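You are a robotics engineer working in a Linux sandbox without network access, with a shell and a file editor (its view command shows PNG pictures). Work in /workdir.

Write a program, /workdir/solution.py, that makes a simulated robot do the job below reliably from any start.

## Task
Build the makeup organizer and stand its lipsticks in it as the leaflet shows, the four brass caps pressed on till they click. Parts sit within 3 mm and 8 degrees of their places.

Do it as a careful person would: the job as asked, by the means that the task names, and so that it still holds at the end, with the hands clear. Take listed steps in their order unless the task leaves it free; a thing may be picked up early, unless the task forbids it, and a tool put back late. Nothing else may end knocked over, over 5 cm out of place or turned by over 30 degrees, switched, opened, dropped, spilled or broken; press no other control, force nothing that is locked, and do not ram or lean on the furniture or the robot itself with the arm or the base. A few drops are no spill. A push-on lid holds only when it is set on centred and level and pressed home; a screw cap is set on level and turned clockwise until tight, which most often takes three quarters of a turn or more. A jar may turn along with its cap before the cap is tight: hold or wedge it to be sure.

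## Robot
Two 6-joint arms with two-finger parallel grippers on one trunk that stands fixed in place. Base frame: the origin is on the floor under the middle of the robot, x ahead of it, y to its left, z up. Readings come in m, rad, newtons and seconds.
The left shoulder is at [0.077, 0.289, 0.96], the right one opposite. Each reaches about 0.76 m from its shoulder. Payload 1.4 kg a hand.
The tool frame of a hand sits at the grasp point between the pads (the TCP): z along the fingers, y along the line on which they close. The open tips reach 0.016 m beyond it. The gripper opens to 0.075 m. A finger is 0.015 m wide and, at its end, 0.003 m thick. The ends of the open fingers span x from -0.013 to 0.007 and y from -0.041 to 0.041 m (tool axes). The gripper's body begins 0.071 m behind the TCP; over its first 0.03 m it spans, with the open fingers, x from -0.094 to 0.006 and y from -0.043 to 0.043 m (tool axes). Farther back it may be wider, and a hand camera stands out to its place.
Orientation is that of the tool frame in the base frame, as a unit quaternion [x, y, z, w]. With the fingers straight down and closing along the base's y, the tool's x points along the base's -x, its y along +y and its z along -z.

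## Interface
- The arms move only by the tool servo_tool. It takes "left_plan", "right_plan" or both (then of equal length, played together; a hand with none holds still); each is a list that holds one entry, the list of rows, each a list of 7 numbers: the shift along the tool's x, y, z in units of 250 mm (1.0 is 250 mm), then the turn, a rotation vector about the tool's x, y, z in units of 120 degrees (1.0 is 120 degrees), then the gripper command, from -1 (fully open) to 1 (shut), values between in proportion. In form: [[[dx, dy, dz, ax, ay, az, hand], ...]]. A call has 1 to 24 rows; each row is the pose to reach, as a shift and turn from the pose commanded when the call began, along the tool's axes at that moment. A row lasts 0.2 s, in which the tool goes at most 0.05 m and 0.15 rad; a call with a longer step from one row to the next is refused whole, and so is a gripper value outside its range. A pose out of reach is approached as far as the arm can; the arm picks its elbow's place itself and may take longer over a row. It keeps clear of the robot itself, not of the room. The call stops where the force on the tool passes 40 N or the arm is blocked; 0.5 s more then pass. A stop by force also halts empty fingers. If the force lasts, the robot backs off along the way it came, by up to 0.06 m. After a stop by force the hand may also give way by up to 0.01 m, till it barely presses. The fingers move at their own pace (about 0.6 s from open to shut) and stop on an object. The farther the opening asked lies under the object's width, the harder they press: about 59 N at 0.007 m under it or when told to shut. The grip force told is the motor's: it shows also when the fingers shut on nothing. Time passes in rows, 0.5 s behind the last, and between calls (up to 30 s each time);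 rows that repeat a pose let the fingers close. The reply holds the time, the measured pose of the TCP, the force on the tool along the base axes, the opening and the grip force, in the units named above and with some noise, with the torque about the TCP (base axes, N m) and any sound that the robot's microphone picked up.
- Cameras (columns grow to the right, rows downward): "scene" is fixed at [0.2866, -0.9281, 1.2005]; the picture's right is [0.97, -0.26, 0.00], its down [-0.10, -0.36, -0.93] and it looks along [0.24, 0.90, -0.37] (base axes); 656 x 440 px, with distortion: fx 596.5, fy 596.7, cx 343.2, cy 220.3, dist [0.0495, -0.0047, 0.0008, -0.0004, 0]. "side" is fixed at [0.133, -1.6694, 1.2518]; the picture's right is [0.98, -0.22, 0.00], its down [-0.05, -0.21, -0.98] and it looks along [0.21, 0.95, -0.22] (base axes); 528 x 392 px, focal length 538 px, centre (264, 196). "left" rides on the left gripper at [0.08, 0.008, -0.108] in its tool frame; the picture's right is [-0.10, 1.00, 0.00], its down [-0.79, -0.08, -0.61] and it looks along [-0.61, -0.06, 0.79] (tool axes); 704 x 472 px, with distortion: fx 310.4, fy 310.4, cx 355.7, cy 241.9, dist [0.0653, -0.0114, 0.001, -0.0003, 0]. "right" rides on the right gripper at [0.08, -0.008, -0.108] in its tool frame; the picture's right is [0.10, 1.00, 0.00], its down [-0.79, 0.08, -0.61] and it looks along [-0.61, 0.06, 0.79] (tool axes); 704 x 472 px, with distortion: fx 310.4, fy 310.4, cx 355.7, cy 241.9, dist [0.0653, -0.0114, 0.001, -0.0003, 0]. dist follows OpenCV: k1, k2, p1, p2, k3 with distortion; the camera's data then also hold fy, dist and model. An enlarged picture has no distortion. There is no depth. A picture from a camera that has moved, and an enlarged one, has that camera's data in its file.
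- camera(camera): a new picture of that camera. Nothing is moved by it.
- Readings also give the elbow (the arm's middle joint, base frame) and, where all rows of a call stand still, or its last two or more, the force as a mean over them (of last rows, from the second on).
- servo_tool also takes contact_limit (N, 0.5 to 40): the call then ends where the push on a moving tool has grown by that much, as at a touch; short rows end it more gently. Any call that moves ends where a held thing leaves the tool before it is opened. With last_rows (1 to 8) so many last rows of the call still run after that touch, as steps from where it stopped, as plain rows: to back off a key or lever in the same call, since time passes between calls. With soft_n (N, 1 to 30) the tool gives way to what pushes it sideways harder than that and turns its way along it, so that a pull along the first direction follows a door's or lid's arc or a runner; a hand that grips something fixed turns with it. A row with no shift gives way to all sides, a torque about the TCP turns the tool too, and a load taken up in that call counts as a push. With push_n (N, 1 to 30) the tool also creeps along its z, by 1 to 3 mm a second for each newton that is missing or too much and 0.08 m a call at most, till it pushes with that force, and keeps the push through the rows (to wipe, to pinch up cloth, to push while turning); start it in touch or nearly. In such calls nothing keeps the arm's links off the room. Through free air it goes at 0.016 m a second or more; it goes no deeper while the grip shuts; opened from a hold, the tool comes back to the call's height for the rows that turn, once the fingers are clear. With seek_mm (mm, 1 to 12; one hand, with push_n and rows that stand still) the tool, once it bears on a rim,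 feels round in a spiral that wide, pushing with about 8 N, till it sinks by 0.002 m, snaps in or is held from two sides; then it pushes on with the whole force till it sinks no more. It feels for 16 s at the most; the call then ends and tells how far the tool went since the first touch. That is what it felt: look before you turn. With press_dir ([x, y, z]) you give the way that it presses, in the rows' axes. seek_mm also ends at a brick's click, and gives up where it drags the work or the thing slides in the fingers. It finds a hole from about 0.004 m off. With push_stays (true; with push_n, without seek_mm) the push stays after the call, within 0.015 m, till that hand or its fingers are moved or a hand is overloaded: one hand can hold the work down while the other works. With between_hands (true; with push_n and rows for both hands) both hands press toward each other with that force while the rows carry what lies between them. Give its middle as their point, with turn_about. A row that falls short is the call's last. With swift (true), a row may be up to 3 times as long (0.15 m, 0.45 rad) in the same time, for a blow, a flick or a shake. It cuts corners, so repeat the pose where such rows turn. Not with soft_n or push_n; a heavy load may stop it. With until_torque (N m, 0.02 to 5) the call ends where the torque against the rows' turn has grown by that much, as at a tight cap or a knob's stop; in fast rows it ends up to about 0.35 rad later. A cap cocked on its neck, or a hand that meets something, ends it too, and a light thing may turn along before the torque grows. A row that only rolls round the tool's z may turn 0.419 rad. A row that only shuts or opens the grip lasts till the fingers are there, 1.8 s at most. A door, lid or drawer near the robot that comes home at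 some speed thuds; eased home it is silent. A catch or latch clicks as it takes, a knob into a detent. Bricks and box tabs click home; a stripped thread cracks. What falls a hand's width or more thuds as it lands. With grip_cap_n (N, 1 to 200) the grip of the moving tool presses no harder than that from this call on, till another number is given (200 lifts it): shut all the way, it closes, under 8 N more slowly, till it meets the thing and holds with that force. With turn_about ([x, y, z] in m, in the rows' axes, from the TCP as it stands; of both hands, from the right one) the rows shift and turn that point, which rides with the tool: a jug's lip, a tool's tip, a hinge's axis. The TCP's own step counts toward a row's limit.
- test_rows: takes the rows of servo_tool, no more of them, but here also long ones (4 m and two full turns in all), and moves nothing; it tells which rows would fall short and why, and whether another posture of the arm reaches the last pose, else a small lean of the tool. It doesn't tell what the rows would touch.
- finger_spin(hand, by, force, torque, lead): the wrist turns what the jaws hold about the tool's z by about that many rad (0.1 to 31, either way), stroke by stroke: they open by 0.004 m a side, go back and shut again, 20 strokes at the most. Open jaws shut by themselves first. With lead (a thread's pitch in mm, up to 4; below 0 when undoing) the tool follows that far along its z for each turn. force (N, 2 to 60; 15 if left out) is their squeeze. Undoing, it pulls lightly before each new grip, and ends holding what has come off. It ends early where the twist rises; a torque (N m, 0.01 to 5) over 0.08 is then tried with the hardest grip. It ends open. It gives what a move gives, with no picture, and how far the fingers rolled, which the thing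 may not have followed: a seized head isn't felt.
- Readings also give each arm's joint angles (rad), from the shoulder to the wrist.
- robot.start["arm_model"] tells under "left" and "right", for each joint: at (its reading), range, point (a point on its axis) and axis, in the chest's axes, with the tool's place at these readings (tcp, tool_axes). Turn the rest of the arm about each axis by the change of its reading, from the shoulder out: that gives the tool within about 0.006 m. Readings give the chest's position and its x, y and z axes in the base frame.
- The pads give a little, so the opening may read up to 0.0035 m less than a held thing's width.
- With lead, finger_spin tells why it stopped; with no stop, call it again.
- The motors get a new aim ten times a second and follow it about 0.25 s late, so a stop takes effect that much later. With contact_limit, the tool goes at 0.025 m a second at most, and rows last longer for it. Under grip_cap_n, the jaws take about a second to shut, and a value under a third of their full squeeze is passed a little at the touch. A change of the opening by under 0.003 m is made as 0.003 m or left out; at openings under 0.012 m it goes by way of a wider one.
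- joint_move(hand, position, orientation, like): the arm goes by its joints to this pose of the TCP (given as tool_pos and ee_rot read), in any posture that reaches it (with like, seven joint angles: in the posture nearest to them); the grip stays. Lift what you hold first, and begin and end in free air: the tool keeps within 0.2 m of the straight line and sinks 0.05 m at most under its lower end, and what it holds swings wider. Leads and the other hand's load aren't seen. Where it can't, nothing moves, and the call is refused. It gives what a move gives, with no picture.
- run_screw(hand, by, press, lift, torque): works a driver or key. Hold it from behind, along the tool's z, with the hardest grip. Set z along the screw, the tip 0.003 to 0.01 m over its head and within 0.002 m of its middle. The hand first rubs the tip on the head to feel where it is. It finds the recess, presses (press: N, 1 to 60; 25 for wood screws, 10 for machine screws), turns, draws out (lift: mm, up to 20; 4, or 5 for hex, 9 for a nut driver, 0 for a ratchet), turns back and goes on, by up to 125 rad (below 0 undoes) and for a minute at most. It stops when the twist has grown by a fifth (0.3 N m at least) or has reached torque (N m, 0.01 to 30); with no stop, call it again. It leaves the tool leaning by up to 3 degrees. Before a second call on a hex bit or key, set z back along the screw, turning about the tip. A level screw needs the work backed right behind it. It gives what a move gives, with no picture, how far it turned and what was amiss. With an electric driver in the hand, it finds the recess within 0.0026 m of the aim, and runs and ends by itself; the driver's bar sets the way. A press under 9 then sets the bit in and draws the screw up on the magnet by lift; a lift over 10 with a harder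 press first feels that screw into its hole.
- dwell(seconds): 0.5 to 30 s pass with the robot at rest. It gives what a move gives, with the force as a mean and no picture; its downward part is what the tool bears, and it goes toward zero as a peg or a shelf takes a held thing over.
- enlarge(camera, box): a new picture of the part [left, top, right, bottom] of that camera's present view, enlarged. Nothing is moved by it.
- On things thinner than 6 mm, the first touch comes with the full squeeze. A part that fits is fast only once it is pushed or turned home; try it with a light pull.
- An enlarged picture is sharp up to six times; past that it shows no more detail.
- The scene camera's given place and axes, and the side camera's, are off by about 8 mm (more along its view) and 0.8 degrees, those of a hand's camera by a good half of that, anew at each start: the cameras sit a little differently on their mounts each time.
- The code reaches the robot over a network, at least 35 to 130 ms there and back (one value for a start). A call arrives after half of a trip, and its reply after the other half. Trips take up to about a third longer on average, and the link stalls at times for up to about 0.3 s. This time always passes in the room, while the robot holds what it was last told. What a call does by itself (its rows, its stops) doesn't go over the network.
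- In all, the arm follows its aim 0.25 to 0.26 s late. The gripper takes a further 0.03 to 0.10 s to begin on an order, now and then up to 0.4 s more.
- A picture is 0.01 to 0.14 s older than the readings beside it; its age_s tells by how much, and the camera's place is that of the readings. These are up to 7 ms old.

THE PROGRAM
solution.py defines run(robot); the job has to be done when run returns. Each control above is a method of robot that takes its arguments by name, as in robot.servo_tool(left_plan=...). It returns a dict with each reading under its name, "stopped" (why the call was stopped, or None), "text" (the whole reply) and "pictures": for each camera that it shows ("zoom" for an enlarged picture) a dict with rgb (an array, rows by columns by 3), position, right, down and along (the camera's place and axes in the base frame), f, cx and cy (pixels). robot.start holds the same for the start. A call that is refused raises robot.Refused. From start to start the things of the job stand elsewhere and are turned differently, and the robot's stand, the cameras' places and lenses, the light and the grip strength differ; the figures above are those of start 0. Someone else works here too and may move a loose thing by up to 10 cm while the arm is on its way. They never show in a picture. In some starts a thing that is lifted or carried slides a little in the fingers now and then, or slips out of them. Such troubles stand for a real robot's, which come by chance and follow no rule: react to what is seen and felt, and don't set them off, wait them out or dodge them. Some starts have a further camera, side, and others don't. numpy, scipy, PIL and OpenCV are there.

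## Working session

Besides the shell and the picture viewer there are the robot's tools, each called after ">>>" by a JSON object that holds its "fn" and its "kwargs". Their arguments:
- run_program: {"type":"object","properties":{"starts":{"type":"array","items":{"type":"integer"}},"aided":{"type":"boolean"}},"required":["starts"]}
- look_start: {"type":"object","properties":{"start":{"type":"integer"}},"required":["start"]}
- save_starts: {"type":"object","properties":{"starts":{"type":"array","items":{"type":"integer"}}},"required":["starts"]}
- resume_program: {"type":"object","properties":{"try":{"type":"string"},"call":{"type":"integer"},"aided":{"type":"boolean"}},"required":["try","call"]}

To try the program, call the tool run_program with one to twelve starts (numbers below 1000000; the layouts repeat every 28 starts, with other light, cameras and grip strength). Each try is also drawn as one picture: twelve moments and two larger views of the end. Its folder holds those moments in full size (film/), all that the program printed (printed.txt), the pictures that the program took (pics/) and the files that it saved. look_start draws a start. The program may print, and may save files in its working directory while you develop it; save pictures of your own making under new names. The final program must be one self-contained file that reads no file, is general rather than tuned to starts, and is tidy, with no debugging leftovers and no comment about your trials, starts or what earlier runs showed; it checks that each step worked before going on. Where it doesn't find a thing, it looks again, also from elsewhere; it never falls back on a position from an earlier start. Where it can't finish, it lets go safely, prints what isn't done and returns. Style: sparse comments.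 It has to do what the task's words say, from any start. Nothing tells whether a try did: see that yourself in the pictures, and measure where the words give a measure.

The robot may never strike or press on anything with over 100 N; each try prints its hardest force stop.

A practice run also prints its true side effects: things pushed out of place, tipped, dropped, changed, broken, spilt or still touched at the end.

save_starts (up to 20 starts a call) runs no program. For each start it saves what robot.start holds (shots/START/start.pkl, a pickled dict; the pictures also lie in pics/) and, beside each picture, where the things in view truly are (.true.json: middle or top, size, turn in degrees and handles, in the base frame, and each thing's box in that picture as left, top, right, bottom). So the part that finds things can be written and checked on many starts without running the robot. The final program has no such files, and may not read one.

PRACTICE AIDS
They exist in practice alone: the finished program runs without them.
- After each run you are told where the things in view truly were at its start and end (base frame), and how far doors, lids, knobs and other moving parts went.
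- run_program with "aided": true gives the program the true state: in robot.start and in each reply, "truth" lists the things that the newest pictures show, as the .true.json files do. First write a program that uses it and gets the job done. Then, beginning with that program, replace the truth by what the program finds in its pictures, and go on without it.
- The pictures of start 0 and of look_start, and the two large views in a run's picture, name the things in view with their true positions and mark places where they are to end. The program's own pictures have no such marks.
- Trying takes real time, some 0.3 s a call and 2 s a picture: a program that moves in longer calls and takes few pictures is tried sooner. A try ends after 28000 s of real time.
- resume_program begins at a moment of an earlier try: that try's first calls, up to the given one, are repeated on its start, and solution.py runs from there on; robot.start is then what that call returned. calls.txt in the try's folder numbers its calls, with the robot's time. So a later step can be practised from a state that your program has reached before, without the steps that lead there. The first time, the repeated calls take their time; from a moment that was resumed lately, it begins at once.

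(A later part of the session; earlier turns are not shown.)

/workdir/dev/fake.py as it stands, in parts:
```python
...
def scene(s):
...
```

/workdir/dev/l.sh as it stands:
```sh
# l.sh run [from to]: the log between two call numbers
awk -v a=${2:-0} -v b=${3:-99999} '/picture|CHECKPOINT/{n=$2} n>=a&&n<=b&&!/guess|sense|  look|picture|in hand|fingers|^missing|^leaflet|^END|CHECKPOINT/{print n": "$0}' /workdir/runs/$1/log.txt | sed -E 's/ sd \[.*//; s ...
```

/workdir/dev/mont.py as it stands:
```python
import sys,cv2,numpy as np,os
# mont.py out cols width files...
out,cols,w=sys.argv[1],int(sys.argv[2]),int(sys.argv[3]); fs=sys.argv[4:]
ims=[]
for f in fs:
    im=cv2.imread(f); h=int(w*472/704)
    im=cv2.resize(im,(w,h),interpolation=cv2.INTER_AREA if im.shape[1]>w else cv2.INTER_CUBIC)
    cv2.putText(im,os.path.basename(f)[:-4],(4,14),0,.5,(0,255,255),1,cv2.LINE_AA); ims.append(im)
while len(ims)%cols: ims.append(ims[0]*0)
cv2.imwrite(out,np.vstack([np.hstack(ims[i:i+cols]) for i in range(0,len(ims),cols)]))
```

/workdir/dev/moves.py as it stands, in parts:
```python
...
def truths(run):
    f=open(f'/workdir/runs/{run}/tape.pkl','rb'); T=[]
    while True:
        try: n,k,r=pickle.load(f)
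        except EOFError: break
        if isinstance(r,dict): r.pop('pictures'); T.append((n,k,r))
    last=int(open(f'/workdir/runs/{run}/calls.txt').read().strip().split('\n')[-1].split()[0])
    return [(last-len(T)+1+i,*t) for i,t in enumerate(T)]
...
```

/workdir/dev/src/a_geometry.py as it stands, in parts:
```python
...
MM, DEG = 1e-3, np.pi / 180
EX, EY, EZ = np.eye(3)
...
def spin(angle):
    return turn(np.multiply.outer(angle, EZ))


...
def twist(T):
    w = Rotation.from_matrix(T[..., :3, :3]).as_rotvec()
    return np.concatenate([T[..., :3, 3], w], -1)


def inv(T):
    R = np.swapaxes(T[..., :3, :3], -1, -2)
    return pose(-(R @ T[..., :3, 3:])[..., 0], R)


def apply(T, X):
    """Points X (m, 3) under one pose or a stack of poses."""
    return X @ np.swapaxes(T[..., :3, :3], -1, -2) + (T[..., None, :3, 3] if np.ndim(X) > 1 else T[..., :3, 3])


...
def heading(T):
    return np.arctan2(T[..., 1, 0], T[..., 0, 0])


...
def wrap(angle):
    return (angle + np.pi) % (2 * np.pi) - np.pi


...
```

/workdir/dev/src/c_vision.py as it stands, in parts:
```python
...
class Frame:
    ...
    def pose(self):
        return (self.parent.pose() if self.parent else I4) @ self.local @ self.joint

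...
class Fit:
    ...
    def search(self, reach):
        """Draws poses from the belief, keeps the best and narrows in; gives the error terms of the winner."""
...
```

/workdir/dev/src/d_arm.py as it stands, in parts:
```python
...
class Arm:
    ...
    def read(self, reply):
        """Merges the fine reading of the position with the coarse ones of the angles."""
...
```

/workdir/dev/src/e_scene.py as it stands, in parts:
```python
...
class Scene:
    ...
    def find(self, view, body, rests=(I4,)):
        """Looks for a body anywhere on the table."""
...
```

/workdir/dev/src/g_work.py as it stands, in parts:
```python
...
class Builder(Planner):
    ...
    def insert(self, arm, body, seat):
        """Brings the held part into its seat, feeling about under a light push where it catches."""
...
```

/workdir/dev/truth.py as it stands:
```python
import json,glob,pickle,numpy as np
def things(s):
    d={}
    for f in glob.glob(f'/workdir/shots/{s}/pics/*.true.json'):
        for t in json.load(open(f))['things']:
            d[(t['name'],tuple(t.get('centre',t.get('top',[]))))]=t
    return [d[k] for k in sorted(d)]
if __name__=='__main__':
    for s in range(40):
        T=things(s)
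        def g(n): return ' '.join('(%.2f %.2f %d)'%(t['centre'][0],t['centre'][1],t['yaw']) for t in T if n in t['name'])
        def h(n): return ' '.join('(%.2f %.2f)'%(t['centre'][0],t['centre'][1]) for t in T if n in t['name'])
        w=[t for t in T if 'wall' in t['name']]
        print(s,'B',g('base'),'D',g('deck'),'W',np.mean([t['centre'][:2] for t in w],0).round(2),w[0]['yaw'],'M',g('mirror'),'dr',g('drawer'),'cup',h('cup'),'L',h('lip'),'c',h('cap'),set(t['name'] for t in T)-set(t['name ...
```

```bash
cd /workdir; cat dev/sim.py; cat dev/ed.py; cat dev/moves.py; ls runs/021_start8 | head -20; tail -3 runs/021_start8/calls.txt; awk '{print $2}' runs/021_start8/calls.txt | sort | uniq -c; head -5 runs/021_start8/calls.txt; grep CHECKPOINT runs/021_start8/log.txt | tr '\n' ';' | cut -c1-1500
```

```text
# kinematic dry run of the whole job: perfect arms, perfect sight
exec(open('/workdir/dev/fake.py').read())
import time
ns['log']=lambda *a: LOG.append(' '.join(map(str,a)))
LOG=[]
def play(a,path,*x,**k): a.reading=a.q=np.array(path)[-1]; [setattr(l,'joint',turn(ax*t)) for l,ax,t in zip(a.links,a.axes,a.q-ZERO)]; a.gap=a.opening if not a.held else a.gap; a.scene.sounds+='snap'; return {}
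def grip(a,o,s=None): a.opening=o; a.gap=o or a.scene.width; return {a.name+'_grasp_force':0}
Arm.play=play; Arm.grip=grip; Arm.relax=lambda a:None; Arm.take_command=lambda a:None
Scene.look=lambda S,c,p=None:(None,S.bodies)
_p=Builder.pinch
def pinch(S,m): S.width=m.grips.width[m.row]; _p(S,m)
Builder.pinch=pinch
_l=Builder.let_go
def let_go(S,m):
    _l(S,m); m.body.put(m.seat.parent,m.seat.T@m.seat.way[-1],0)
Builder.let_go=let_go
def dry(S,verbose=False):
    del LOG[:]; t=time.time(); S.rack_heading=heading(S.racks[1].pose()); R0=S.racks[1].pose(); err=''
    for a in S.arms: a.lost=False; play(a,[a.solve(station(a,*HOMES[0]))[0]])
    for n in range(60):
        todo=[b for st in S.steps for b in st if b.known and b not in S.done]
        if not todo: break
        st=[st for st in S.steps if todo[0] in st][0]
        try: S.advance([b for b in todo if b in st])
        except Trouble as e: err=str(e); break
    else: err='endless'
    L=[l for l in LOG if l.startswith(('plan','site','push '))]
    if verbose: print('\n'.join(L))
    B=S.base.pose(); d=inv(R0)@S.racks[1].pose()
    worst=max([(float(l.split('cost ')[1].split()[0])+float(l.split('cost ')[1].split()[1]),l[5:14]) for l in L if l.startswith('plan') and l.endswith('seat []')] or [(0,'')])
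    return '%-34s moves %d parks %d drags %d base %.2f %.2f %d rack %d mm %d deg worst %.1f %s  %.0fs'%(err or 'ok',n,sum('park' in l and l.endswith('[]') for l in L),sum(l.startswith('dragged') for l in LOG),*B[:2,3],heading(B)/DEG,np.linalg.norm(apply(d,EX*.02)-EX*.02)/MM,heading(d)/DEG,*worst,time.time()-t)
from collections import Counter
def why(S):
    todo=[b for st in S.steps for b in st if b.known and b not in S.done]
    for b in [b for st in S.steps if todo[0] in st for b in st if b in todo]:
        for a in S.arms:
            if a.held: print('   holding',a.name,a.tool.pose()[:3,3]); continue
            for seat in (None,S.seats[b]):
                c,w=S.assess(a,b,seat); print('   ',b.name,b.pose()[:2,3] if not seat else 'seat',a.name,'min %.1f'%c.min(),'n',len(w),dict(Counter(getattr(t,'name',t) for v in w.values() for t in set(v))))
if __name__=='__main__':
    for s in [int(a) for a in sys.argv[1:] if a[0]!='-']:
        S=scene(s); S.leaflet.put(None,pose([max(.76,S.base.pose()[0,3]+.17),S.base.pose()[1,3],.745])@spin(-np.pi/2)@LEANING,0); S.leaflet.known=True
        r=dry(S,'-v' in sys.argv); print(s,r,flush=True)
        if r[:2]!='ok': print('\n'.join([l for l in LOG if l.startswith('site')][-2:])); why(S)
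def sub(f,a,b,n=1):
    p=[x for x in __import__('glob').glob('/workdir/dev/src/*.py') if x.split('/')[-1].startswith(f)][0]
    s=open(p).read(); assert a in s,(f,a); open(p,'w').write(s.replace(a,b) if n==0 else s.replace(a,b,n))
def cut(f,a,b,new):
    p=[x for x in __import__('glob').glob('/workdir/dev/src/*.py') if x.split('/')[-1].startswith(f)][0]
    s=open(p).read(); i=s.index(a); j=s.index(b,i+1) if b else len(s); open(p,'w').write(s[:i]+new+s[j:])
# prints how the true poses changed over a run: moves.py run [from to] [name]
import sys,pickle,numpy as np
def truths(run):
    f=open(f'/workdir/runs/{run}/tape.pkl','rb'); T=[]
    while True:
        try: n,k,r=pickle.load(f)
        except EOFError: break
        if isinstance(r,dict): r.pop('pictures'); T.append((n,k,r))
    last=int(open(f'/workdir/runs/{run}/calls.txt').read().strip().split('\n')[-1].split()[0])
    return [(last-len(T)+1+i,*t) for i,t in enumerate(T)]
if __name__=='__main__':
    run=sys.argv[1]; a,b=(int(sys.argv[2]),int(sys.argv[3])) if len(sys.argv)>3 else (0,9999); name=sys.argv[4] if len(sys.argv)>4 else ''
    known={}
    for i,n,k,r in truths(run):
        out=[]
        for t in r.get('truth',[]):
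            L=known.setdefault(t['name'],[]); v=np.r_[t['centre'],t['yaw'],t['tilt']]
            if not any(abs(v-u)[:3].max()<.0015 and abs(v-u)[3:].max()<2 for u in L):
                L.append(v)
                if name in t['name']: out.append('%s %d %d %d y%d t%d'%(t['name'].replace('bamboo ','').replace('organizer ','').replace('small pink ','')[:12],*(v[:3]*1000),*v[3:]))
        if out and a<=i<=b and i: print(i,' | '.join(out))
calls.txt
ck132.pkl
ck156.pkl
ck222.pkl
ck23.pkl
ck250.pkl
ck286.pkl
ck314.pkl
ck342.pkl
ck370.pkl
ck376.pkl
ck414.pkl
ck425.pkl
ck472.pkl
ck484.pkl
ck50.pkl
ck519.pkl
ck553.pkl
ck590.pkl
ck618.pkl
742 1376.1 s camera
743 1382.7 s servo_tool
744 1384.0 s servo_tool
      1 1.1
      1 1000.9
      1 1001.0
      2 1003.3
      1 1005.2
      1 1006.5
      1 1007.7
      1 1009.1
      1 101.3
      1 1011.2
      1 1011.3
      2 1017.4
      1 102.5
      1 1020.0
      1 1021.1
      1 1022.3
      1 1023.4
      1 1023.5
      1 1024.1
      1 1025.5
      1 1026.7
      1 1027.9
      1 1029.0
      1 103.7
      1 1031.2
      1 1032.9
      1 1034.7
      1 1036.5
      1 1038.2
      1 104.8
      1 104.9
      1 1040.0
      1 1041.8
      1 1043.3
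      1 1044.7
      1 1045.6
      2 1047.6
      2 1052.7
      2 1055.4
      1 1058.2
      1 1059.5
      1 106.4
      1 1060.7
      1 1062.0
      1 1063.8
      2 1066.0
      1 107.6
      1 1072.4
      1 1072.5
      1 1075.0
      1 1076.2
      1 1077.4
      1 1078.5
      1 1078.6
      1 1079.3
      1 108.7
      1 1081.2
      1 1082.3
      1 1083.5
      1 1084.6
      1 1084.7
      1 1085.4
      1 1087.7
      1 1089.5
      1 109.9
      1 1091.2
      1 1093.0
      1 1094.8
      1 1096.5
      1 1098.3
      1 1099.9
      1 1101.2
      1 1102.2
      2 1104.2
      1 111.7
      1 1111.7
      1 1111.8
      1 1114.0
      1 1114.1
      1 1116.2
      1 1118.0
      1 1119.1
      1 1121.1
      1 1123.2
      1 1123.3
      1 1129.8
      1 113.0
      1 1130.7
      1 1130.8
      1 1133.4
      1 1134.5
      1 1135.7
      1 1136.8
      1 1136.9
      1 1138.1
      1 114.0
      1 1140.1
      1 1141.3
      1 1142.4
      1 1144.4
      1 1146.1
      1 1147.5
      1 1148.4
      1 1150.6
      1 1150.7
      1 1156.6
      1 1156.7
      1 1159.4
      1 1159.5
      1 116.1
      1 116.2
      1 1161.7
      1 1163.4
      1 1166.4
      2 1168.6
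      1 1175.3
      2 1177.5
      1 1180.0
      1 1181.2
      1 1182.3
      2 1183.5
      1 1184.7
      1 1186.8
      1 1188.0
      2 1189.2
      1 1189.8
      1 1191.8
      1 1193.8
      1 1198.8
      1 1200.6
      1 1202.3
      1 1203.9
      1 1205.3
      1 1206.5
      2 1208.7
      1 1218.2
      1 1218.3
      1 1220.2
      1 1220.3
      1 1221.9
      1 1223.0
      1 1224.6
      1 1226.6
      1 1228.7
      1 1228.8
      1 1234.9
      1 1240.0
      1 1240.1
      1 1242.7
      1 1243.8
      1 1245.0
      1 1246.1
      1 1246.2
      1 1247.7
      1 1250.0
      1 1251.1
      1 1253.1
      1 1254.8
      1 1256.6
      1 1258.4
      1 1260.1
      1 1261.7
      1 1263.0
      1 1264.3
      2 1266.5
      1 1274.4
      1 1274.5
      1 1276.5
      1 1276.6
      1 1278.5
      1 1280.0
      1 1282.0
      2 1284.2
      1 1290.3
      1 1293.6
      1 1293.7
      1 1296.8
      1 1298.0
      1 1299.1
      1 130.8
      2 1300.3
      1 1303.3
      1 1304.4
      1 1305.6
      1 1306.7
      1 1308.7
      2 131.9
      1 1310.4
      1 1312.2
      1 1314.0
      1 1315.7
      1 1317.5
      1 1319.0
      1 1320.4
      1 1321.3
      2 1323.5
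      2 1330.5
      2 1333.1
      1 1335.2
      1 1336.7
      1 1338.5
      1 134.3
      1 134.4
      1 1340.6
      1 1340.7
      1 1346.9
      1 1350.2
      1 1350.3
      1 1353.1
      1 1354.2
      1 1355.4
      1 1356.5
      1 1356.6
      1 1358.2
      1 136.0
      1 1361.1
      1 1362.9
      1 1364.6
      1 1366.4
      1 1368.2
      1 1369.9
      1 137.6
      1 1371.5
      1 1372.9
      1 1373.9
      1 1376.0
      1 1376.1
      1 1382.7
      1 1384.0
      1 139.3
      1 141.5
      1 141.6
      1 147.5
      2 151.1
      2 154.1
      1 156.1
      1 158.1
      1 159.4
      1 160.5
      2 161.7
      1 165.0
      1 166.1
      1 167.3
      1 168.4
      2 17.0
      1 170.2
      1 171.5
      1 172.5
      2 174.7
      1 183.0
      1 183.1
      1 185.5
      1 185.6
      1 187.5
      1 189.5
      1 190.6
      1 191.6
      1 196.9
      1 202.3
      1 204.6
      1 206.0
      1 206.9
      2 209.3
      1 210.5
      1 216.9
      1 217.0
      1 219.3
      1 219.4
      1 221.3
      1 223.1
      1 224.4
      2 226.6
      1 23.3
      1 23.4
      2 232.3
      1 235.1
      1 236.3
      1 237.5
      1 238.6
      1 238.7
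      1 239.2
      1 241.1
      2 242.2
      1 242.6
      1 245.2
      1 250.2
      1 255.2
      1 26.5
      1 26.6
      1 260.1
      1 261.5
      2 262.7
      1 263.4
      1 266.1
      1 271.1
      1 276.0
      1 277.4
      1 278.4
      1 280.5
      1 280.6
      2 289.4
      1 291.8
      1 291.9
      1 293.8
      1 295.5
      1 297.1
      1 299.2
      1 299.3
      1 305.2
      1 305.3
      1 308.1
      1 309.3
      1 310.5
      1 311.6
      1 311.7
      1 312.3
      1 314.0
      1 315.9
      1 317.5
      1 318.9
      1 319.8
      2 32.5
      2 322.0
      2 326.7
      1 328.9
      1 329.0
      1 330.9
      1 332.5
      1 334.0
      2 336.2
      1 342.6
      1 344.5
      1 344.6
      1 347.4
      1 348.6
      1 349.8
      1 350.9
      1 351.0
      1 352.2
      1 353.9
      1 355.1
      1 357.1
      1 362.0
      1 367.0
      1 372.0
      1 373.3
      1 374.5
      1 375.7
      1 376.8
      1 376.9
      1 377.6
      1 379.2
      1 38.4
      1 38.5
      1 380.4
      1 381.6
      1 382.8
      1 384.7
      1 389.7
      1 391.7
      1 396.7
      1 401.6
      1 406.6
      1 408.2
      1 409.3
      1 410.5
      1 411.6
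      1 411.7
      1 412.3
      1 414.1
      1 415.3
      1 416.4
      2 417.6
      1 418.4
      1 420.1
      1 421.3
      1 422.4
      1 423.6
      1 425.7
      2 43.3
      1 430.7
      1 435.7
      1 437.4
      1 442.4
      1 447.4
      1 448.8
      1 449.7
      2 451.9
      1 459.1
      2 46.5
      1 461.9
      2 465.2
      2 469.4
      1 472.6
      1 474.4
      1 476.1
      1 478.2
      1 478.3
      1 485.4
      1 485.5
      1 488.1
      1 489.3
      1 490.5
      1 491.6
      1 491.7
      1 492.7
      1 494.1
      1 495.3
      1 496.4
      1 497.6
      1 499.4
      1 5.1
      1 5.9
      1 500.7
      1 501.7
      1 503.8
      1 503.9
      2 508.2
      2 51.8
      1 510.1
      1 510.2
      1 511.8
      1 513.3
      1 514.5
      1 515.4
      2 517.6
      1 523.6
      1 526.3
      1 526.4
      1 53.7
      1 530.0
      1 531.3
      1 532.5
      2 533.7
      1 535.1
      1 537.0
      1 538.1
      1 539.3
      2 540.5
      1 541.5
      1 543.2
      1 544.4
      1 545.5
      1 546.7
      1 548.5
      1 553.4
      1 555.4
      1 556.7
      1 557.7
      2 559.9
      1 569.2
      1 570.3
      1 575.8
      2 576.6
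      2 578.9
      1 580.7
      1 582.3
      1 583.4
      1 584.8
      2 587.0
      1 591.0
      1 591.1
      1 593.2
      1 594.4
      1 594.5
      1 594.9
      1 596.5
      1 597.6
      1 598.8
      1 600.9
      1 602.5
      1 604.0
      1 605.4
      1 606.4
      1 608.3
      1 615.1
      1 615.2
      1 617.8
      1 617.9
      1 620.3
      1 621.7
      1 623.2
      2 625.4
      1 632.3
      2 636.7
      1 638.9
      1 640.0
      2 641.2
      1 642.5
      1 644.1
      1 645.3
      1 646.5
      1 647.6
      1 649.6
      1 651.1
      1 652.7
      1 654.3
      1 655.6
      1 656.8
      1 658.8
      1 665.9
      2 666.6
      1 668.4
      1 668.5
      1 670.0
      1 671.4
      1 672.9
      2 675.1
      1 681.0
      2 681.8
      1 684.0
      2 685.2
      1 685.7
      1 687.2
      1 688.4
      1 689.5
      1 690.7
      1 692.8
      1 694.4
      1 696.0
      1 697.5
      1 698.9
      1 699.8
      1 701.8
      1 711.0
      1 714.0
      1 714.1
      1 714.8
      1 718.7
      1 718.8
      1 724.2
      1 724.3
      2 726.3
      1 728.6
      1 730.2
      1 731.3
      1 732.5
      2 734.7
      1 740.9
      1 745.2
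      1 745.3
      1 748.9
      1 750.1
      1 751.2
      2 752.4
      1 755.8
      2 757.0
      1 76.5
      1 760.2
      1 762.1
      1 764.1
      1 766.1
      1 768.0
      1 770.0
      1 772.0
      1 773.7
      1 775.7
      1 777.6
      1 779.6
      1 781.4
      1 783.1
      1 784.5
      1 785.5
      1 787.6
      1 787.7
      2 79.1
      2 794.4
      1 798.2
      1 798.3
      1 8.0
      1 8.1
      1 801.7
      1 802.9
      1 804.5
      1 809.0
      2 81.5
      2 811.6
      1 813.4
      1 818.9
      1 819.0
      2 820.9
      1 822.5
      1 824.1
      1 825.2
      1 826.4
      1 827.6
      1 829.5
      1 83.3
      1 831.6
      1 831.7
      1 837.9
      1 84.9
      1 843.3
      1 846.4
      1 846.5
      1 849.6
      1 850.7
      1 851.9
      1 853.0
      1 853.1
      1 855.7
      1 856.9
      1 858.0
      2 859.2
      1 86.6
      1 861.8
      1 863.0
      1 864.1
      1 865.3
      1 867.4
      1 872.4
      1 874.6
      1 876.5
      1 878.5
      1 88.8
      1 88.9
      1 880.2
      1 882.2
      1 884.2
      1 886.2
      1 887.9
      1 889.9
      1 891.7
      1 893.4
      1 894.8
      1 895.7
      2 897.9
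      1 904.9
      2 906.9
      1 909.6
      1 909.7
      1 913.3
      1 915.0
      1 916.2
      1 920.8
      1 923.5
      1 923.6
      1 924.5
      1 936.0
      2 941.2
      1 944.3
      1 944.4
      1 947.1
      1 948.2
      1 949.4
      1 95.0
      1 950.6
      1 951.9
      1 954.4
      1 956.5
      1 956.6
      1 963.1
      1 963.9
      1 964.0
      1 966.2
      1 967.4
      1 968.6
      1 969.7
      1 969.8
      1 970.6
      1 972.4
      1 973.5
      1 974.7
      1 975.9
      1 977.8
      1 98.9
      1 982.8
      1 987.7
      1 989.7
      1 99.0
      1 991.3
      1 992.6
      1 993.6
      1 995.5
      1 995.6
1 1.1 s joint_move
2 5.1 s servo_tool
3 5.9 s joint_move
4 8.0 s servo_tool
5 8.1 s camera
CHECKPOINT 22  cpu 27 rss 244;CHECKPOINT 49  cpu 45 rss 253;CHECKPOINT 79  cpu 62 rss 253;CHECKPOINT 95  cpu 70 rss 253;CHECKPOINT 131  cpu 80 rss 253;CHECKPOINT 155  cpu 90 rss 253;CHECKPOINT 221  cpu 100 rss 253;CHECKPOINT 249  cpu 110 rss 253;CHECKPOINT 285  cpu 118 rss 253;CHECKPOINT 313  cpu 124 rss 253;CHECKPOINT 341  cpu 133 rss 253;CHECKPOINT 369  cpu 138 rss 253;CHECKPOINT 375  cpu 144 rss 253;CHECKPOINT 413  cpu 155 rss 253;CHECKPOINT 424  cpu 163 rss 253;CHECKPOINT 471  cpu 171 rss 253;CHECKPOINT 483  cpu 177 rss 253;CHECKPOINT 518  cpu 190 rss 253;CHECKPOINT 552  cpu 195 rss 253;CHECKPOINT 589  cpu 203 rss 253;CHECKPOINT 617  cpu 212 rss 253;CHECKPOINT 650  cpu 223 rss 253;CHECKPOINT 681  cpu 233 rss 253;CHECKPOINT 713  cpu 243 rss 253;CHECKPOINT 742  cpu 251 rss 253;
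```

```bash
cd /workdir; python dev/mont.py /tmp/leafs.jpg 4 400 runs/022_start*/leaf.jpg runs/023_start*/leaf.jpg; echo ok
```

```text
ok
```

View /tmp/leafs.jpg

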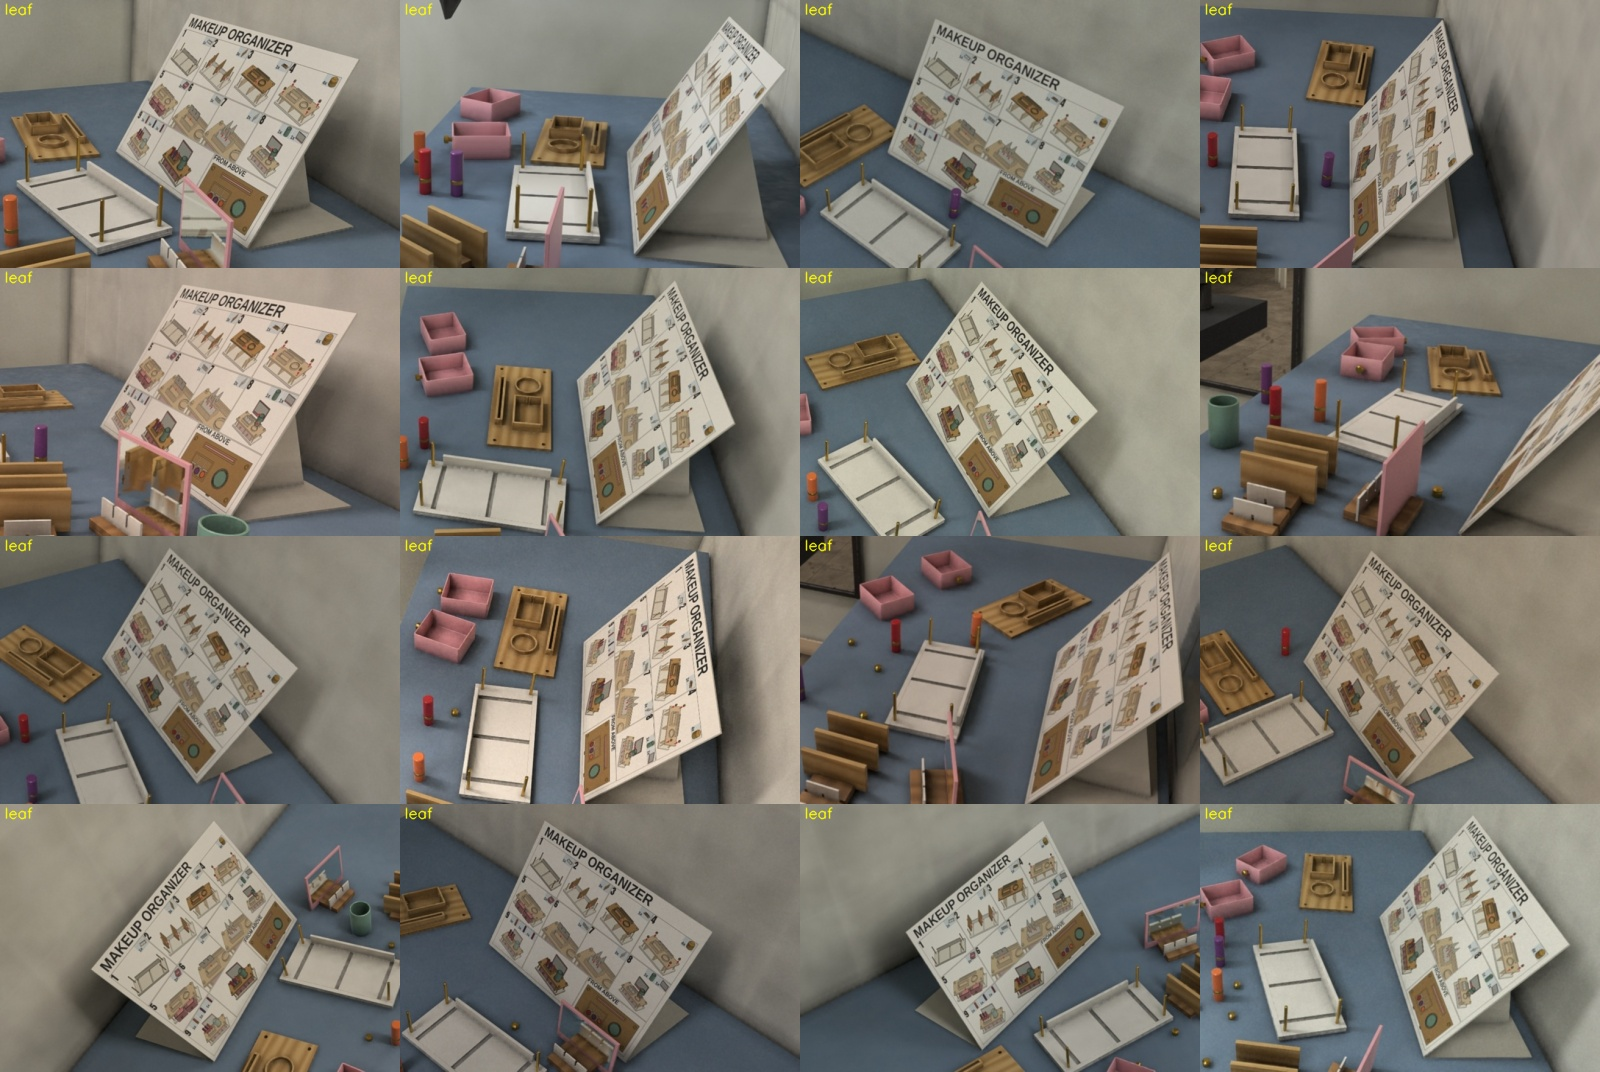

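```bash
cd /workdir; cat dev/fake.py; cat > /tmp/q.py <<'E'
exec(open('/workdir/dev/fake.py').read())
for s in range(28):
    S=scene(s); R=S.racks[1].pose(); c=apply(R,EX*.02); out=[]
    for a in S.arms:
        v=(c-a.shoulder)[:2]; out.append((np.linalg.norm(v),wrap(heading(R)-np.arctan2(v[1],v[0]))/DEG,a.name))
    d,h,n=min(out)
    lean=[twist(inv(R)@b.pose()@spin(np.pi/2))[4]/DEG for b in (S.long,S.mirror)]
    near=sorted((round(1000*np.linalg.norm((apply(b.pose(),b.shape.cloud)-c)[:,:2],axis=1).min()),b.name[:6]) for b in S.bodies if b.known and b.parent is None and b is not S.racks[1])[:3]
    print(s,'%.2f %.2f h%4d | %s d %.2f rel %4d other %.2f %d| lean %s'%(*c[:2],heading(R)/DEG,n[0],d,h,*max(out)[:2],np.round(lean)),near)
E
python /tmp/q.py
```

```text
# builds a scene from the true start positions, for offline planning
import sys,pickle; sys.path.insert(0,'/workdir/dev')
from core import *
from truth import things
ns=load_src(); ns['log']=lambda *a:None; globals().update({k:v for k,v in ns.items() if not k.startswith('__')})
def scene(s):
    class R: start=pickle.load(open(f'/workdir/shots/{s}/start.pkl','rb'))
    S=Builder(R); T=things(s); g=lambda n:[t for t in T if n in t['name']]
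    def put(b,t,off=(0,0,0)):
        b.put(None,pose([*t['centre'][:2],TABLE])@spin(t['yaw']*DEG)@mm(*off),0); b.known=True; b.credit=2
    put(S.base,g('base')[0]); put(S.deck,g('deck')[0]); put(S.cup,g('cup')[0])
    for b,t in zip(S.drawers,g('drawer')): put(b,t)
    for b in S.lipsticks:
        for t in g(b.name.split()[0]+' lip'): put(b,t)
    for b,t in zip(S.caps,g('cap')): put(b,t)
    w=np.mean([t['centre'][:2] for t in g('wall')],0); sh=np.mean([t['centre'][:2] for t in g('short')],0); d=sh-w
    S.racks[0].put(None,pose([*w,TABLE])@spin(np.arctan2(d[1],d[0]))@mm(-45,0,0),0)
    m=np.array(g('mirror')[0]['centre'][:2]); l=np.array(g('long')[0]['centre'][:2]); d=m-l
    S.racks[1].put(None,pose([*l,TABLE])@spin(np.arctan2(d[1],d[0])),0)
    for r in S.racks:
        for b in S.family(r): b.known=True; b.credit=2
    S.bare[:]=(GRID[...,0]>.28)&(GRID[...,0]<.9)&(abs(GRID[...,1])<.72)
    for a in S.arms: a.note(a.solve(station(a,*HOMES[0]))[0])
    return S
0 0.66 -0.25 h  -2 | r d 0.60 rel   -7 other 0.82 39| lean [0. 0.] [(102, 'base'), (157, 'wall r'), (174, 'cup')]
1 0.61 -0.13 h   0 | r d 0.58 rel  -17 other 0.70 37| lean [0. 0.] [(89, 'wall r'), (139, 'purple'), (140, 'cap')]
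2 0.66 -0.16 h -26 | r d 0.61 rel  -39 other 0.76 11| lean [0. 0.] [(103, 'wall r'), (160, 'base'), (214, 'cup')]
3 0.67 -0.21 h  -5 | r d 0.61 rel  -14 other 0.79 33| lean [0. 0.] [(98, 'wall r'), (144, 'base'), (200, 'purple')]
4 0.67 -0.29 h   5 | r d 0.61 rel    5 other 0.85 49| lean [0. 0.] [(125, 'cap'), (159, 'cup'), (160, 'wall r')]
5 0.69 -0.09 h  -8 | r d 0.67 rel  -26 other 0.75 23| lean [0. 0.] [(119, 'base'), (137, 'wall r'), (140, 'cup')]
6 0.75 -0.41 h -17 | r d 0.69 rel   -8 other 0.99 28| lean [0. 0.] [(110, 'cup'), (173, 'wall r'), (198, 'base')]
7 0.62 -0.11 h  -4 | r d 0.59 rel  -22 other 0.69 32| lean [0. 0.] [(88, 'cap'), (107, 'wall r'), (128, 'base')]
8 0.61 -0.29 h   0 | r d 0.55 rel    0 other 0.81 47| lean [0. 0.] [(100, 'wall r'), (107, 'base'), (237, 'cap')]
9 0.66 -0.21 h   8 | r d 0.60 rel    0 other 0.78 49| lean [0. 0.] [(87, 'wall r'), (109, 'base'), (116, 'cup')]
10 0.65 -0.32 h  17 | r d 0.59 rel   19 other 0.86 63| lean [0. 0.] [(131, 'base'), (143, 'wall r'), (262, 'cup')]
11 0.52 -0.03 h  -1 | r d 0.54 rel  -31 other 0.57 33| lean [0. 0.] [(91, 'wall r'), (126, 'cap'), (136, 'cup')]
12 0.62 -0.15 h -10 | r d 0.58 rel  -25 other 0.72 28| lean [0. 0.] [(90, 'wall r'), (127, 'base'), (160, 'cup')]
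13 0.64 -0.29 h  -2 | r d 0.58 rel   -3 other 0.83 42| lean [0. 0.] [(122, 'red li'), (159, 'base'), (171, 'wall r')]
14 0.58 -0.24 h -11 | r d 0.53 rel  -18 other 0.75 33| lean [0. 0.] [(86, 'base'), (101, 'wall r'), (125, 'cup')]
15 0.63 -0.33 h  10 | r d 0.58 rel   12 other 0.85 57| lean [0. 0.] [(97, 'cup'), (118, 'purple'), (129, 'wall r')]
16 0.68 -0.31 h -39 | r d 0.62 rel  -39 other 0.87 4| lean [0. 0.] [(111, 'wall r'), (183, 'base'), (264, 'cup')]
17 0.65 -0.30 h  12 | r d 0.59 rel   12 other 0.84 58| lean [0. 0.] [(104, 'base'), (125, 'cup'), (132, 'cap')]
18 0.60 -0.33 h   5 | r d 0.54 rel    8 other 0.83 55| lean [0. 0.] [(97, 'wall r'), (114, 'cup'), (209, 'base')]
19 0.68 -0.26 h  22 | r d 0.62 rel   18 other 0.83 64| lean [0. 0.] [(95, 'wall r'), (113, 'base'), (230, 'cap')]
20 0.77 -0.27 h  -1 | r d 0.71 rel   -4 other 0.91 37| lean [0. 0.] [(127, 'base'), (192, 'wall r'), (256, 'cap')]
21 0.70 -0.31 h  11 | r d 0.64 rel   12 other 0.89 55| lean [0. 0.] [(102, 'base'), (194, 'wall r'), (199, 'cup')]
22 0.68 -0.22 h  20 | r d 0.63 rel   12 other 0.81 59| lean [0. 0.] [(116, 'base'), (122, 'wall r'), (258, 'cup')]
23 0.68 -0.17 h  22 | r d 0.64 rel    9 other 0.78 58| lean [0. 0.] [(127, 'wall r'), (203, 'base'), (288, 'orange')]
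24 0.73 -0.20 h -11 | r d 0.68 rel  -20 other 0.83 25| lean [0. 0.] [(108, 'cup'), (159, 'base'), (161, 'wall r')]
25 0.71 -0.13 h  -1 | r d 0.67 rel  -16 other 0.77 31| lean [0. 0.] [(63, 'base'), (147, 'wall r'), (273, 'red li')]
26 0.64 -0.26 h -12 | r d 0.58 rel  -16 other 0.81 31| lean [0. 0.] [(106, 'wall r'), (149, 'base'), (240, 'cup')]
27 0.61 -0.34 h -29 | r d 0.55 rel  -25 other 0.84 19| lean [0. 0.] [(102, 'wall r'), (129, 'base'), (238, 'cap')]
```

```bash
cd /workdir; grep -n "EVENT" runs/021_start*/log.txt | grep -v snap | sed -E 's/runs.021_//; s/log.txt:[0-9]+://' | cut -c1-170 | awk -F/ '{c[$1]++; if (c[$1]<=3) print}'; grep -n "plan long\|plan mirror" runs/021_start*/log.txt | sed -E 's/runs.021_//; s/log.txt:[0-9]+://' | awk -F/ '{c[$1]++; if (c[$1]<=4) print}' | cut -c1-120
```

```text
start13/EVENT 267 554.2 None | thud
start13/EVENT 601 1257.0 stopped in row 3 (right hand): the force on the tool passed its limit at 40 N (the readings are from after the stop); the commanded pose is now t
start17/EVENT 550 1071.6 stopped in row 12 (right hand): the arm was blocked (forearm on something outside); the commanded pose is now the measured one | None
start17/EVENT 552 1073.7 stopped (right hand): the force on the tool passed its limit at 40 N (the readings are from after the stop); the commanded pose is now the measur
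start17/EVENT 748 1409.5 stopped in row 4 (right hand): the held thing left the tool; the commanded pose is now the measured one | None
start4/EVENT 537 988.8 stopped in row 15 (right hand): the arm was blocked (forearm on something outside); the commanded pose is now the measured one | None
start4/EVENT 544 1007.1 stopped in row 16 (right hand): the arm was blocked; the commanded pose is now the measured one | None
start4/EVENT 550 1021.3 stopped in row 16 (right hand): the arm was blocked; the commanded pose is now the measured one | None
start6/EVENT 296 598.3 stopped in row 11 (left hand): the force on the tool passed its limit at 40 N (the readings are from after the stop); the commanded pose is now the
start1/plan long divider right row 26 tilt 59 skew -8 6 cost 1.9 2.2 4.1 seat []
start1/plan long divider right row 11 tilt 59 skew -0 6 cost 1.3 1.9 3.2 seat []
start1/plan long divider left row 4 tilt 10 skew 0 0 cost 0.2 0.2 0.3 seat []
start1/plan mirror left row 98 tilt 69 skew 24 9 cost 2.5 1.7 4.2 seat []
start10/plan long divider right row 23 tilt 42 skew -48 6 cost 7.3 0.7 7.9 seat []
start10/plan long divider right row 38 tilt 42 skew 56 6 cost 2.1 0.7 2.9 seat []
start10/plan mirror right row 113 tilt 69 skew -48 4 cost 6.9 1.7 8.6 seat []
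start17/plan long divider right row 21 tilt 28 skew 16 7 cost 1.6 0.5 2.1 seat []
start17/plan long divider right row 26 tilt 59 skew 8 -3 cost 2.0 1.4 3.3 seat []
start17/plan mirror right row 27 tilt 69 skew -0 16 cost 6.1 1.5 7.6 seat []
start3/plan long divider right row 25 tilt 54 skew -16 6 cost 1.9 1.3 3.2 seat []
start3/plan mirror right row 25 tilt 59 skew -8 16 cost 1.6 0.9 2.4 seat []
start4/plan long divider right row 24 tilt 48 skew 24 7 cost 2.5 0.8 3.3 seat []
start4/plan long divider right row 25 tilt 54 skew 24 7 cost 2.4 1.0 3.4 seat []
start4/plan long divider right row 26 tilt 59 skew 24 7 cost 2.4 1.3 3.7 seat []
start4/plan long divider right row 23 tilt 42 skew 24 7 cost 3.3 0.7 4.0 seat []
start8/plan long divider right row 20 tilt 20 skew 8 7 cost 1.8 0.6 2.4 seat []
start8/plan mirror right row 54 tilt 59 skew -32 9 cost 2.2 1.1 3.3 seat []
start9/plan long divider right row 26 tilt 59 skew -24 6 cost 2.5 1.2 3.7 seat []
start9/plan mirror right row 25 tilt 59 skew -8 16 cost 2.1 0.9 3.1 seat []
start9/plan mirror right row 26 tilt 64 skew -8 16 cost 2.1 1.2 3.3 seat []
```

```bash
cd /workdir; sh dev/l.sh 021_start4 515 552; python dev/moves.py 021_start4 515 552; ls runs/021_start4/o5[2-5]*.jpg; ls runs/021_start4/film | head -20; ls runs/021_start4/pics | tail -3
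```

```text
516: plan long divider right row 26 tilt 59 skew 24 7 cost 2.4 1.3 3.7 seat []
520: TROUBLE the long divider is not where it was
528: plan long divider right row 23 tilt 42 skew 24 7 cost 3.3 0.7 4.0 seat []
532: TROUBLE the long divider is not where it was
532: SKIP ['long divider']
532: plan short divider right row 5 tilt 20 skew 0 0 cost 0.2 0.4 0.6 seat []
536: TROUBLE the short divider is not where it was
536: EVENT 537 988.8 stopped in row 15 (right hand): the arm was blocked (forearm on something outside); the commanded pose is now the measured one | 
536: TROUBLE the right arm was stopped: stopped in row 15 (right hand): the arm was blocked (forearm on something outside); the commanded pose is now 
536: missed mirror 2
541: plan short divider right row 21 tilt 28 skew 0 0 cost 0.3 0.4 0.7 seat []
543: EVENT 544 1007.1 stopped in row 16 (right hand): the arm was blocked; the commanded pose is now the measured one | None
543: TROUBLE the right arm was stopped: stopped in row 16 (right hand): the arm was blocked; the commanded pose is now the measured one
545: plan short divider right row 6 tilt 28 skew 0 0 cost 0.3 0.4 0.7 seat []
545: missed long divider 2
547: missed long divider 2
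549: EVENT 550 1021.3 stopped in row 16 (right hand): the arm was blocked; the commanded pose is now the measured one | None
549: TROUBLE the right arm was stopped: stopped in row 16 (right hand): the arm was blocked; the commanded pose is now the measured one
549: SKIP ['short divider', 'short divider']
549: plan cup right row 13 tilt 69 skew 0 0 cost 1.6 1.3 2.9 seat []
539 long divider 609 -313 762 y-12 t9 | framed mirro 641 -322 800 y-102 t10
runs/021_start4/o520.jpg
runs/021_start4/o523.jpg
runs/021_start4/o526.jpg
runs/021_start4/o528.jpg
runs/021_start4/o531.jpg
runs/021_start4/o532.jpg
runs/021_start4/o535.jpg
runs/021_start4/o536.jpg
runs/021_start4/o541.jpg
runs/021_start4/o543.jpg
runs/021_start4/o547.jpg
runs/021_start4/o549.jpg
runs/021_start4/o553.jpg
runs/021_start4/o555.jpg
00_0s.png
01_47s.png
02_92s.png
03_144s.png
04_177s.png
05_266s.png
06_328s.png
07_461s.png
08_582s.png
09_800s.png
10_942s.png
11_1073s.png
615_right.png
617_right.json
617_right.png
```

```bash
cd /workdir; sh dev/l.sh 021_start4 470 520 | head -30; python dev/moves.py 021_start4 0 552 long;  python dev/moves.py 021_start4 0 552 mirror; python dev/mont.py /tmp/m.jpg 3 520 runs/021_start4/o520.jpg runs/021_start4/o531.jpg runs/021_start4/o536.jpg runs/021_start4/film/10_942s.png runs/021_start4/film/11_1073s.png runs/021_start4/o543.jpg
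```

```text
472: took drawer miss 0.6 gap 2.7 32.9
477: TROUBLE no free route for the left arm
479: watch [-1.4 0.5 38.5 -0.5 0.6 0.1]
479: faint drawer
482: watch [-0.0 0.2 4.5 -0.1 -0.2 0.1]
482: insert 0 [-1.0 1.9 0.4 0.3 0.1 0.1 ]
489: placed drawer [-2.6 2.2 -0.2 0.8 0.3 -0.3]
489: SKIP ['drawer']
489: plan long divider right row 24 tilt 48 skew 24 7 cost 2.5 0.8 3.3 seat []
489: faint deck
493: faint deck
494: TROUBLE the long divider is not where it was
494: faint deck
494: faint mirror
500: faint drawer
503: plan long divider right row 25 tilt 54 skew 24 7 cost 2.4 1.0 3.4 seat []
503: faint deck
506: faint deck
507: TROUBLE the long divider is not where it was
516: plan long divider right row 26 tilt 59 skew 24 7 cost 2.4 1.3 3.7 seat []
520: TROUBLE the long divider is not where it was
539 long divider 609 -313 762 y-12 t9
539 framed mirro 641 -322 800 y-102 t10
```

View /tmp/m.jpg

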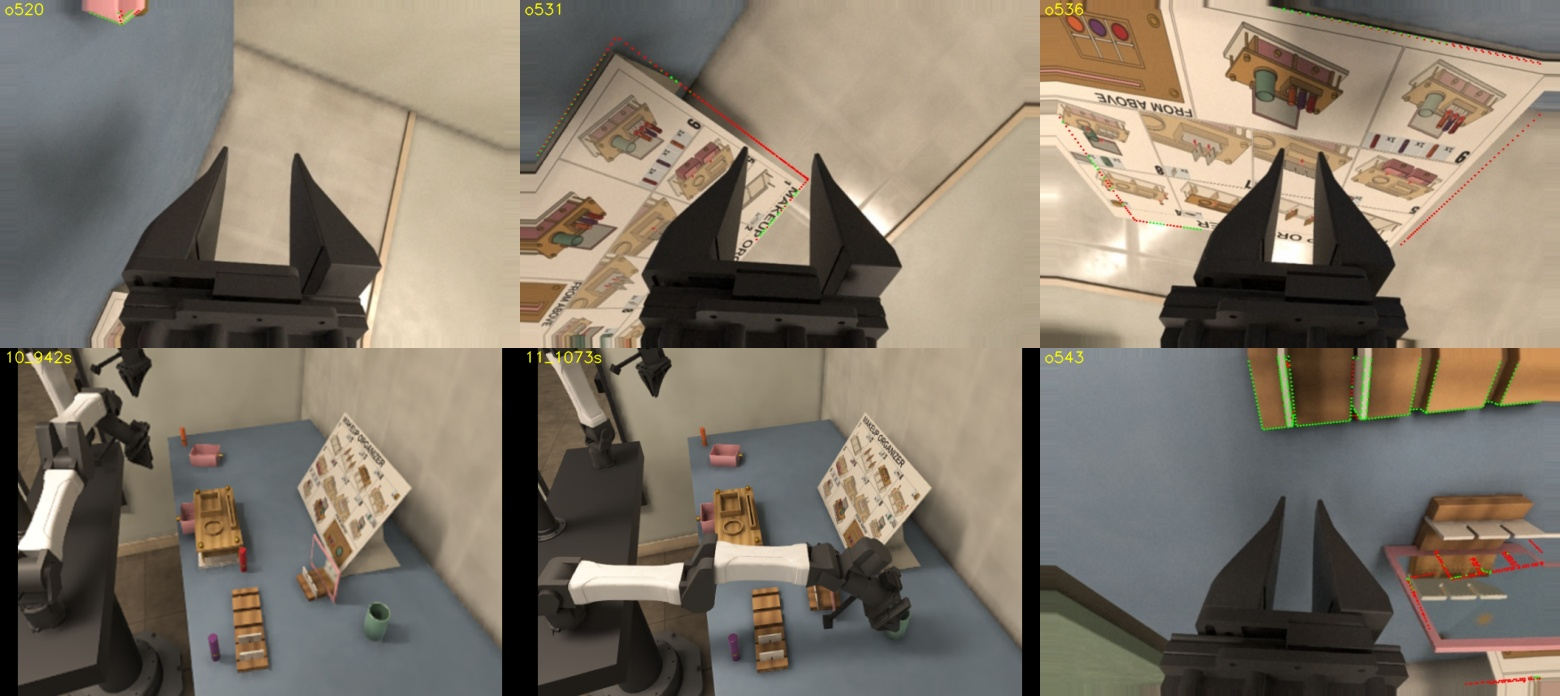

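```bash
cd /workdir; cat dev/arm.py; python dev/arm.py 021_start4 right 484 502 | cut -c1-220
```

```text
# arm.py run side from to : commanded end pose (accumulated) against readings
import sys; sys.path.insert(0,'/workdir/dev')
from moves import truths
import numpy as np
np.set_printoptions(precision=3, suppress=True, linewidth=220)
run,side,a,b=sys.argv[1],sys.argv[2],int(sys.argv[3]),int(sys.argv[4])
for i,n,k,r in truths(run):
    if a<=i<=b and n not in('camera','enlarge'):
        p=k.get(side+'_plan'); 
        if n=='servo_tool' and p is None: continue
        print(i,n[:5],len(p[0]) if p else '',(np.array(p[0][-1][:6])*np.repeat([250,120],3)).round(1) if p else '','q',np.array(r[side+'_joint angles']),'p',np.array(r[side+'_tool_pos']),'F',r[side+'_force'],'gap',r[side+'_finger_gap'],[l for l in r['text'].replace(';','\n').split('\n') if 'short' in l and 'divider' not in l or 'reach' in l][:2] or '')
491 servo 24 [-204.6  343.   130.3   14.     3.   -22.8] q [1.332 0.586 0.    1.689 0.407 2.332 1.274] p [0.255 0.145 0.861] F [-0.8, -5.3, 0.2] gap 0.0415 ["right hand out of reach, approached as far as the arm can: row
492 servo 19 [  55.5 -206.3  207.3    9.4    9.1   29. ] q [1.332 0.586 0.    1.689 0.407 2.332 1.274] p [0.255 0.145 0.861] F [-0.8, -4.7, -0.4] gap 0.0415 ["right hand out of reach, approached as far as the arm can: ro
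495 servo 24 [ 138.5   50.4 -273.1  -28.5  -24.5  -57.9] q [1.332 0.586 0.    1.689 0.407 2.332 1.274] p [0.255 0.145 0.861] F [-1.6, -3.8, 1.1] gap 0.0745 ["right hand out of reach, approached as far as the arm can: row
496 servo 14 [  90.6 -175.8  103.1    0.9   -6.4    0.4] q [1.332 0.588 0.    1.689 0.407 2.332 1.274] p [0.255 0.146 0.861] F [-1.5, -4.3, 0.4] gap 0.0745 ["right hand out of reach, approached as far as the arm can: row
498 servo 24 [-117.7    4.1  -34.    -0.9  -10.1  -17.5] q [1.26  1.211 0.    0.358 1.148 2.248 1.251] p [0.309 0.244 0.898] F [-1.7, -6.9, 0.6] gap 0.0745 ["right hand out of reach, approached as far as the arm can: row
499 servo 20 [252.2 -64.5 -98.2  21.5 -14.4 -22. ] q [1.37  1.14  0.    0.606 1.185 2.388 1.337] p [0.259 0.218 0.87 ] F [-0.9, -14.9, -1.6] gap 0.0745 ["right hand out of reach, approached as far as the arm can: row 2 (
501 servo 24 [-13.7  94.   13.8  -2.8  57.2  47.9] q [1.309 1.229 0.    0.353 1.232 2.299 1.278] p [0.285 0.235 0.888] F [-2.3, -8.9, 0.8] gap 0.0745 ["right hand out of reach, approached as far as the arm can: row 1 (ro
502 servo 4 [ 28.9 -18.   -4.9   2.2  -0.2   1.7] q [1.342 1.098 0.    0.735 1.093 2.307 1.382] p [0.262 0.215 0.853] F [1.4, -3.0, -1.4] gap 0.0745 
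```

```bash
cd /workdir; cat > /tmp/q.py <<'E'
import sys; sys.path.insert(0,'/workdir/dev')
from moves import truths
import re
for s in (1,2,3,4,6,8,9,10,13,14,15,17):
    L=[(i,k,r) for i,n,k,r in truths(f'021_start{s}') if n=='servo_tool' and re.search('out of reach|fell short|as far as',r['text'])]
    print(s,len(L),[i for i,_,_ in L][:14])
    if L and s in (4,17,6):
        for i,k,r in L[:2]:
            t=r['text']; j=t.find('out of reach'); print('    ',i,t[max(0,j-20):j+520].replace('\n',' / '))
E
python /tmp/q.py; python dev/arm.py 021_start4 right 380 490 | tail -5 | cut -c1-200
```

```text
1 0 []
2 0 []
3 0 []
4 39 [370, 372, 374, 375, 376, 377, 378, 379, 380, 381, 387, 414, 441, 442]
     370  1.1909] / right hand out of reach, approached as far as the arm can: row 6 (row 6: the arm would meet the robot's body; short by 0.013 m and 0.0 rad) / right joints allow a turn about the tool's z of: [0.873, -3.316] / chest position: [-0.0, 0.0, 0.9599] / chest axes: [[1.0, 0.0, 0.0], [0.0, 1.0, 0.0], [0.0, 0.0, 1.0]]
     372 1, 1.19] / right hand out of reach, approached as far as the arm can: row 2 (row 2: the arm would meet the robot's body; short by 0.012 m and 0.0 rad) / right joints allow a turn about the tool's z of: [0.873, -3.316] / chest position: [-0.0, 0.0, 0.9599] / chest axes: [[1.0, 0.0, 0.0], [0.0, 1.0, 0.0], [0.0, 0.0, 1.0]]
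6 0 []
8 0 []
9 0 []
10 0 []
13 10 [538, 546, 547, 550, 555, 559, 562, 591, 596, 597]
14 0 []
15 0 []
17 122 [439, 442, 444, 445, 446, 447, 448, 449, 450, 451, 501, 503, 505, 506]
     439 , 1.208] / right hand out of reach, approached as far as the arm can: row 24 (row 24: the arm would meet the robot's body; short by 0.013 m and 0.0 rad) / right joints allow a turn about the tool's z of: [0.873, -2.443] / chest position: [-0.0001, -0.0001, 0.96] / chest axes: [[1.0, 0.0, 0.0], [0.0, 1.0, 0.0], [0.0, 0.0, 1.0]]
     442 , 1.207] / right hand out of reach, approached as far as the arm can: row 2 (row 2: the arm would meet the robot's body; short by 0.011 m and 0.0 rad) / right joints allow a turn about the tool's z of: [0.873, 0.0] / chest position: [-0.0001, -0.0001, 0.96] / chest axes: [[1.0, 0.0, 0.0], [0.0, 1.0, 0.0], [0.0, 0.0, 1.0]]
415 servo 10 [  77.5 -174.3  -33.7   -2.4    3.6   16.8] q [1.18  0.199 0.    2.162 0.314 2.208 1.295] p [0.266 0.028 0.873] F [2.9, 4.6, -0.6] gap 0.0 
441 servo 24 [-17.2  49.8  16.    1.4  -1.2  -4.6] q [1.328 0.579 0.    1.703 0.401 2.33  1.285] p [0.256 0.143 0.86 ] F [-0.9, -7.4, 0.8] gap 0.0 ["right hand out of reach, approached as far as the a
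442 servo 10 [  82.7 -145.3  -69.1   -3.3   -2.4   15.4] q [1.328 0.579 0.    1.703 0.401 2.33  1.285] p [0.256 0.143 0.86 ] F [0.1, -6.8, -0.1] gap 0.0 ["right hand out of reach, approached as far as
467 servo 24 [-66.5 202.4  99.1   5.4   2.  -20.8] q [1.332 0.583 0.    1.695 0.403 2.332 1.285] p [0.255 0.145 0.861] F [-0.7, -5.0, 0.5] gap 0.0 ["right hand out of reach, approached as far as the a
468 servo 17 [ 241.8 -198.4 -131.2   -4.9   -9.6   33.5] q [1.332 0.583 0.    1.695 0.403 2.332 1.285] p [0.255 0.145 0.861] F [0.7, -4.5, 1.8] gap 0.0 ["right hand out of reach, approached as far as 
```

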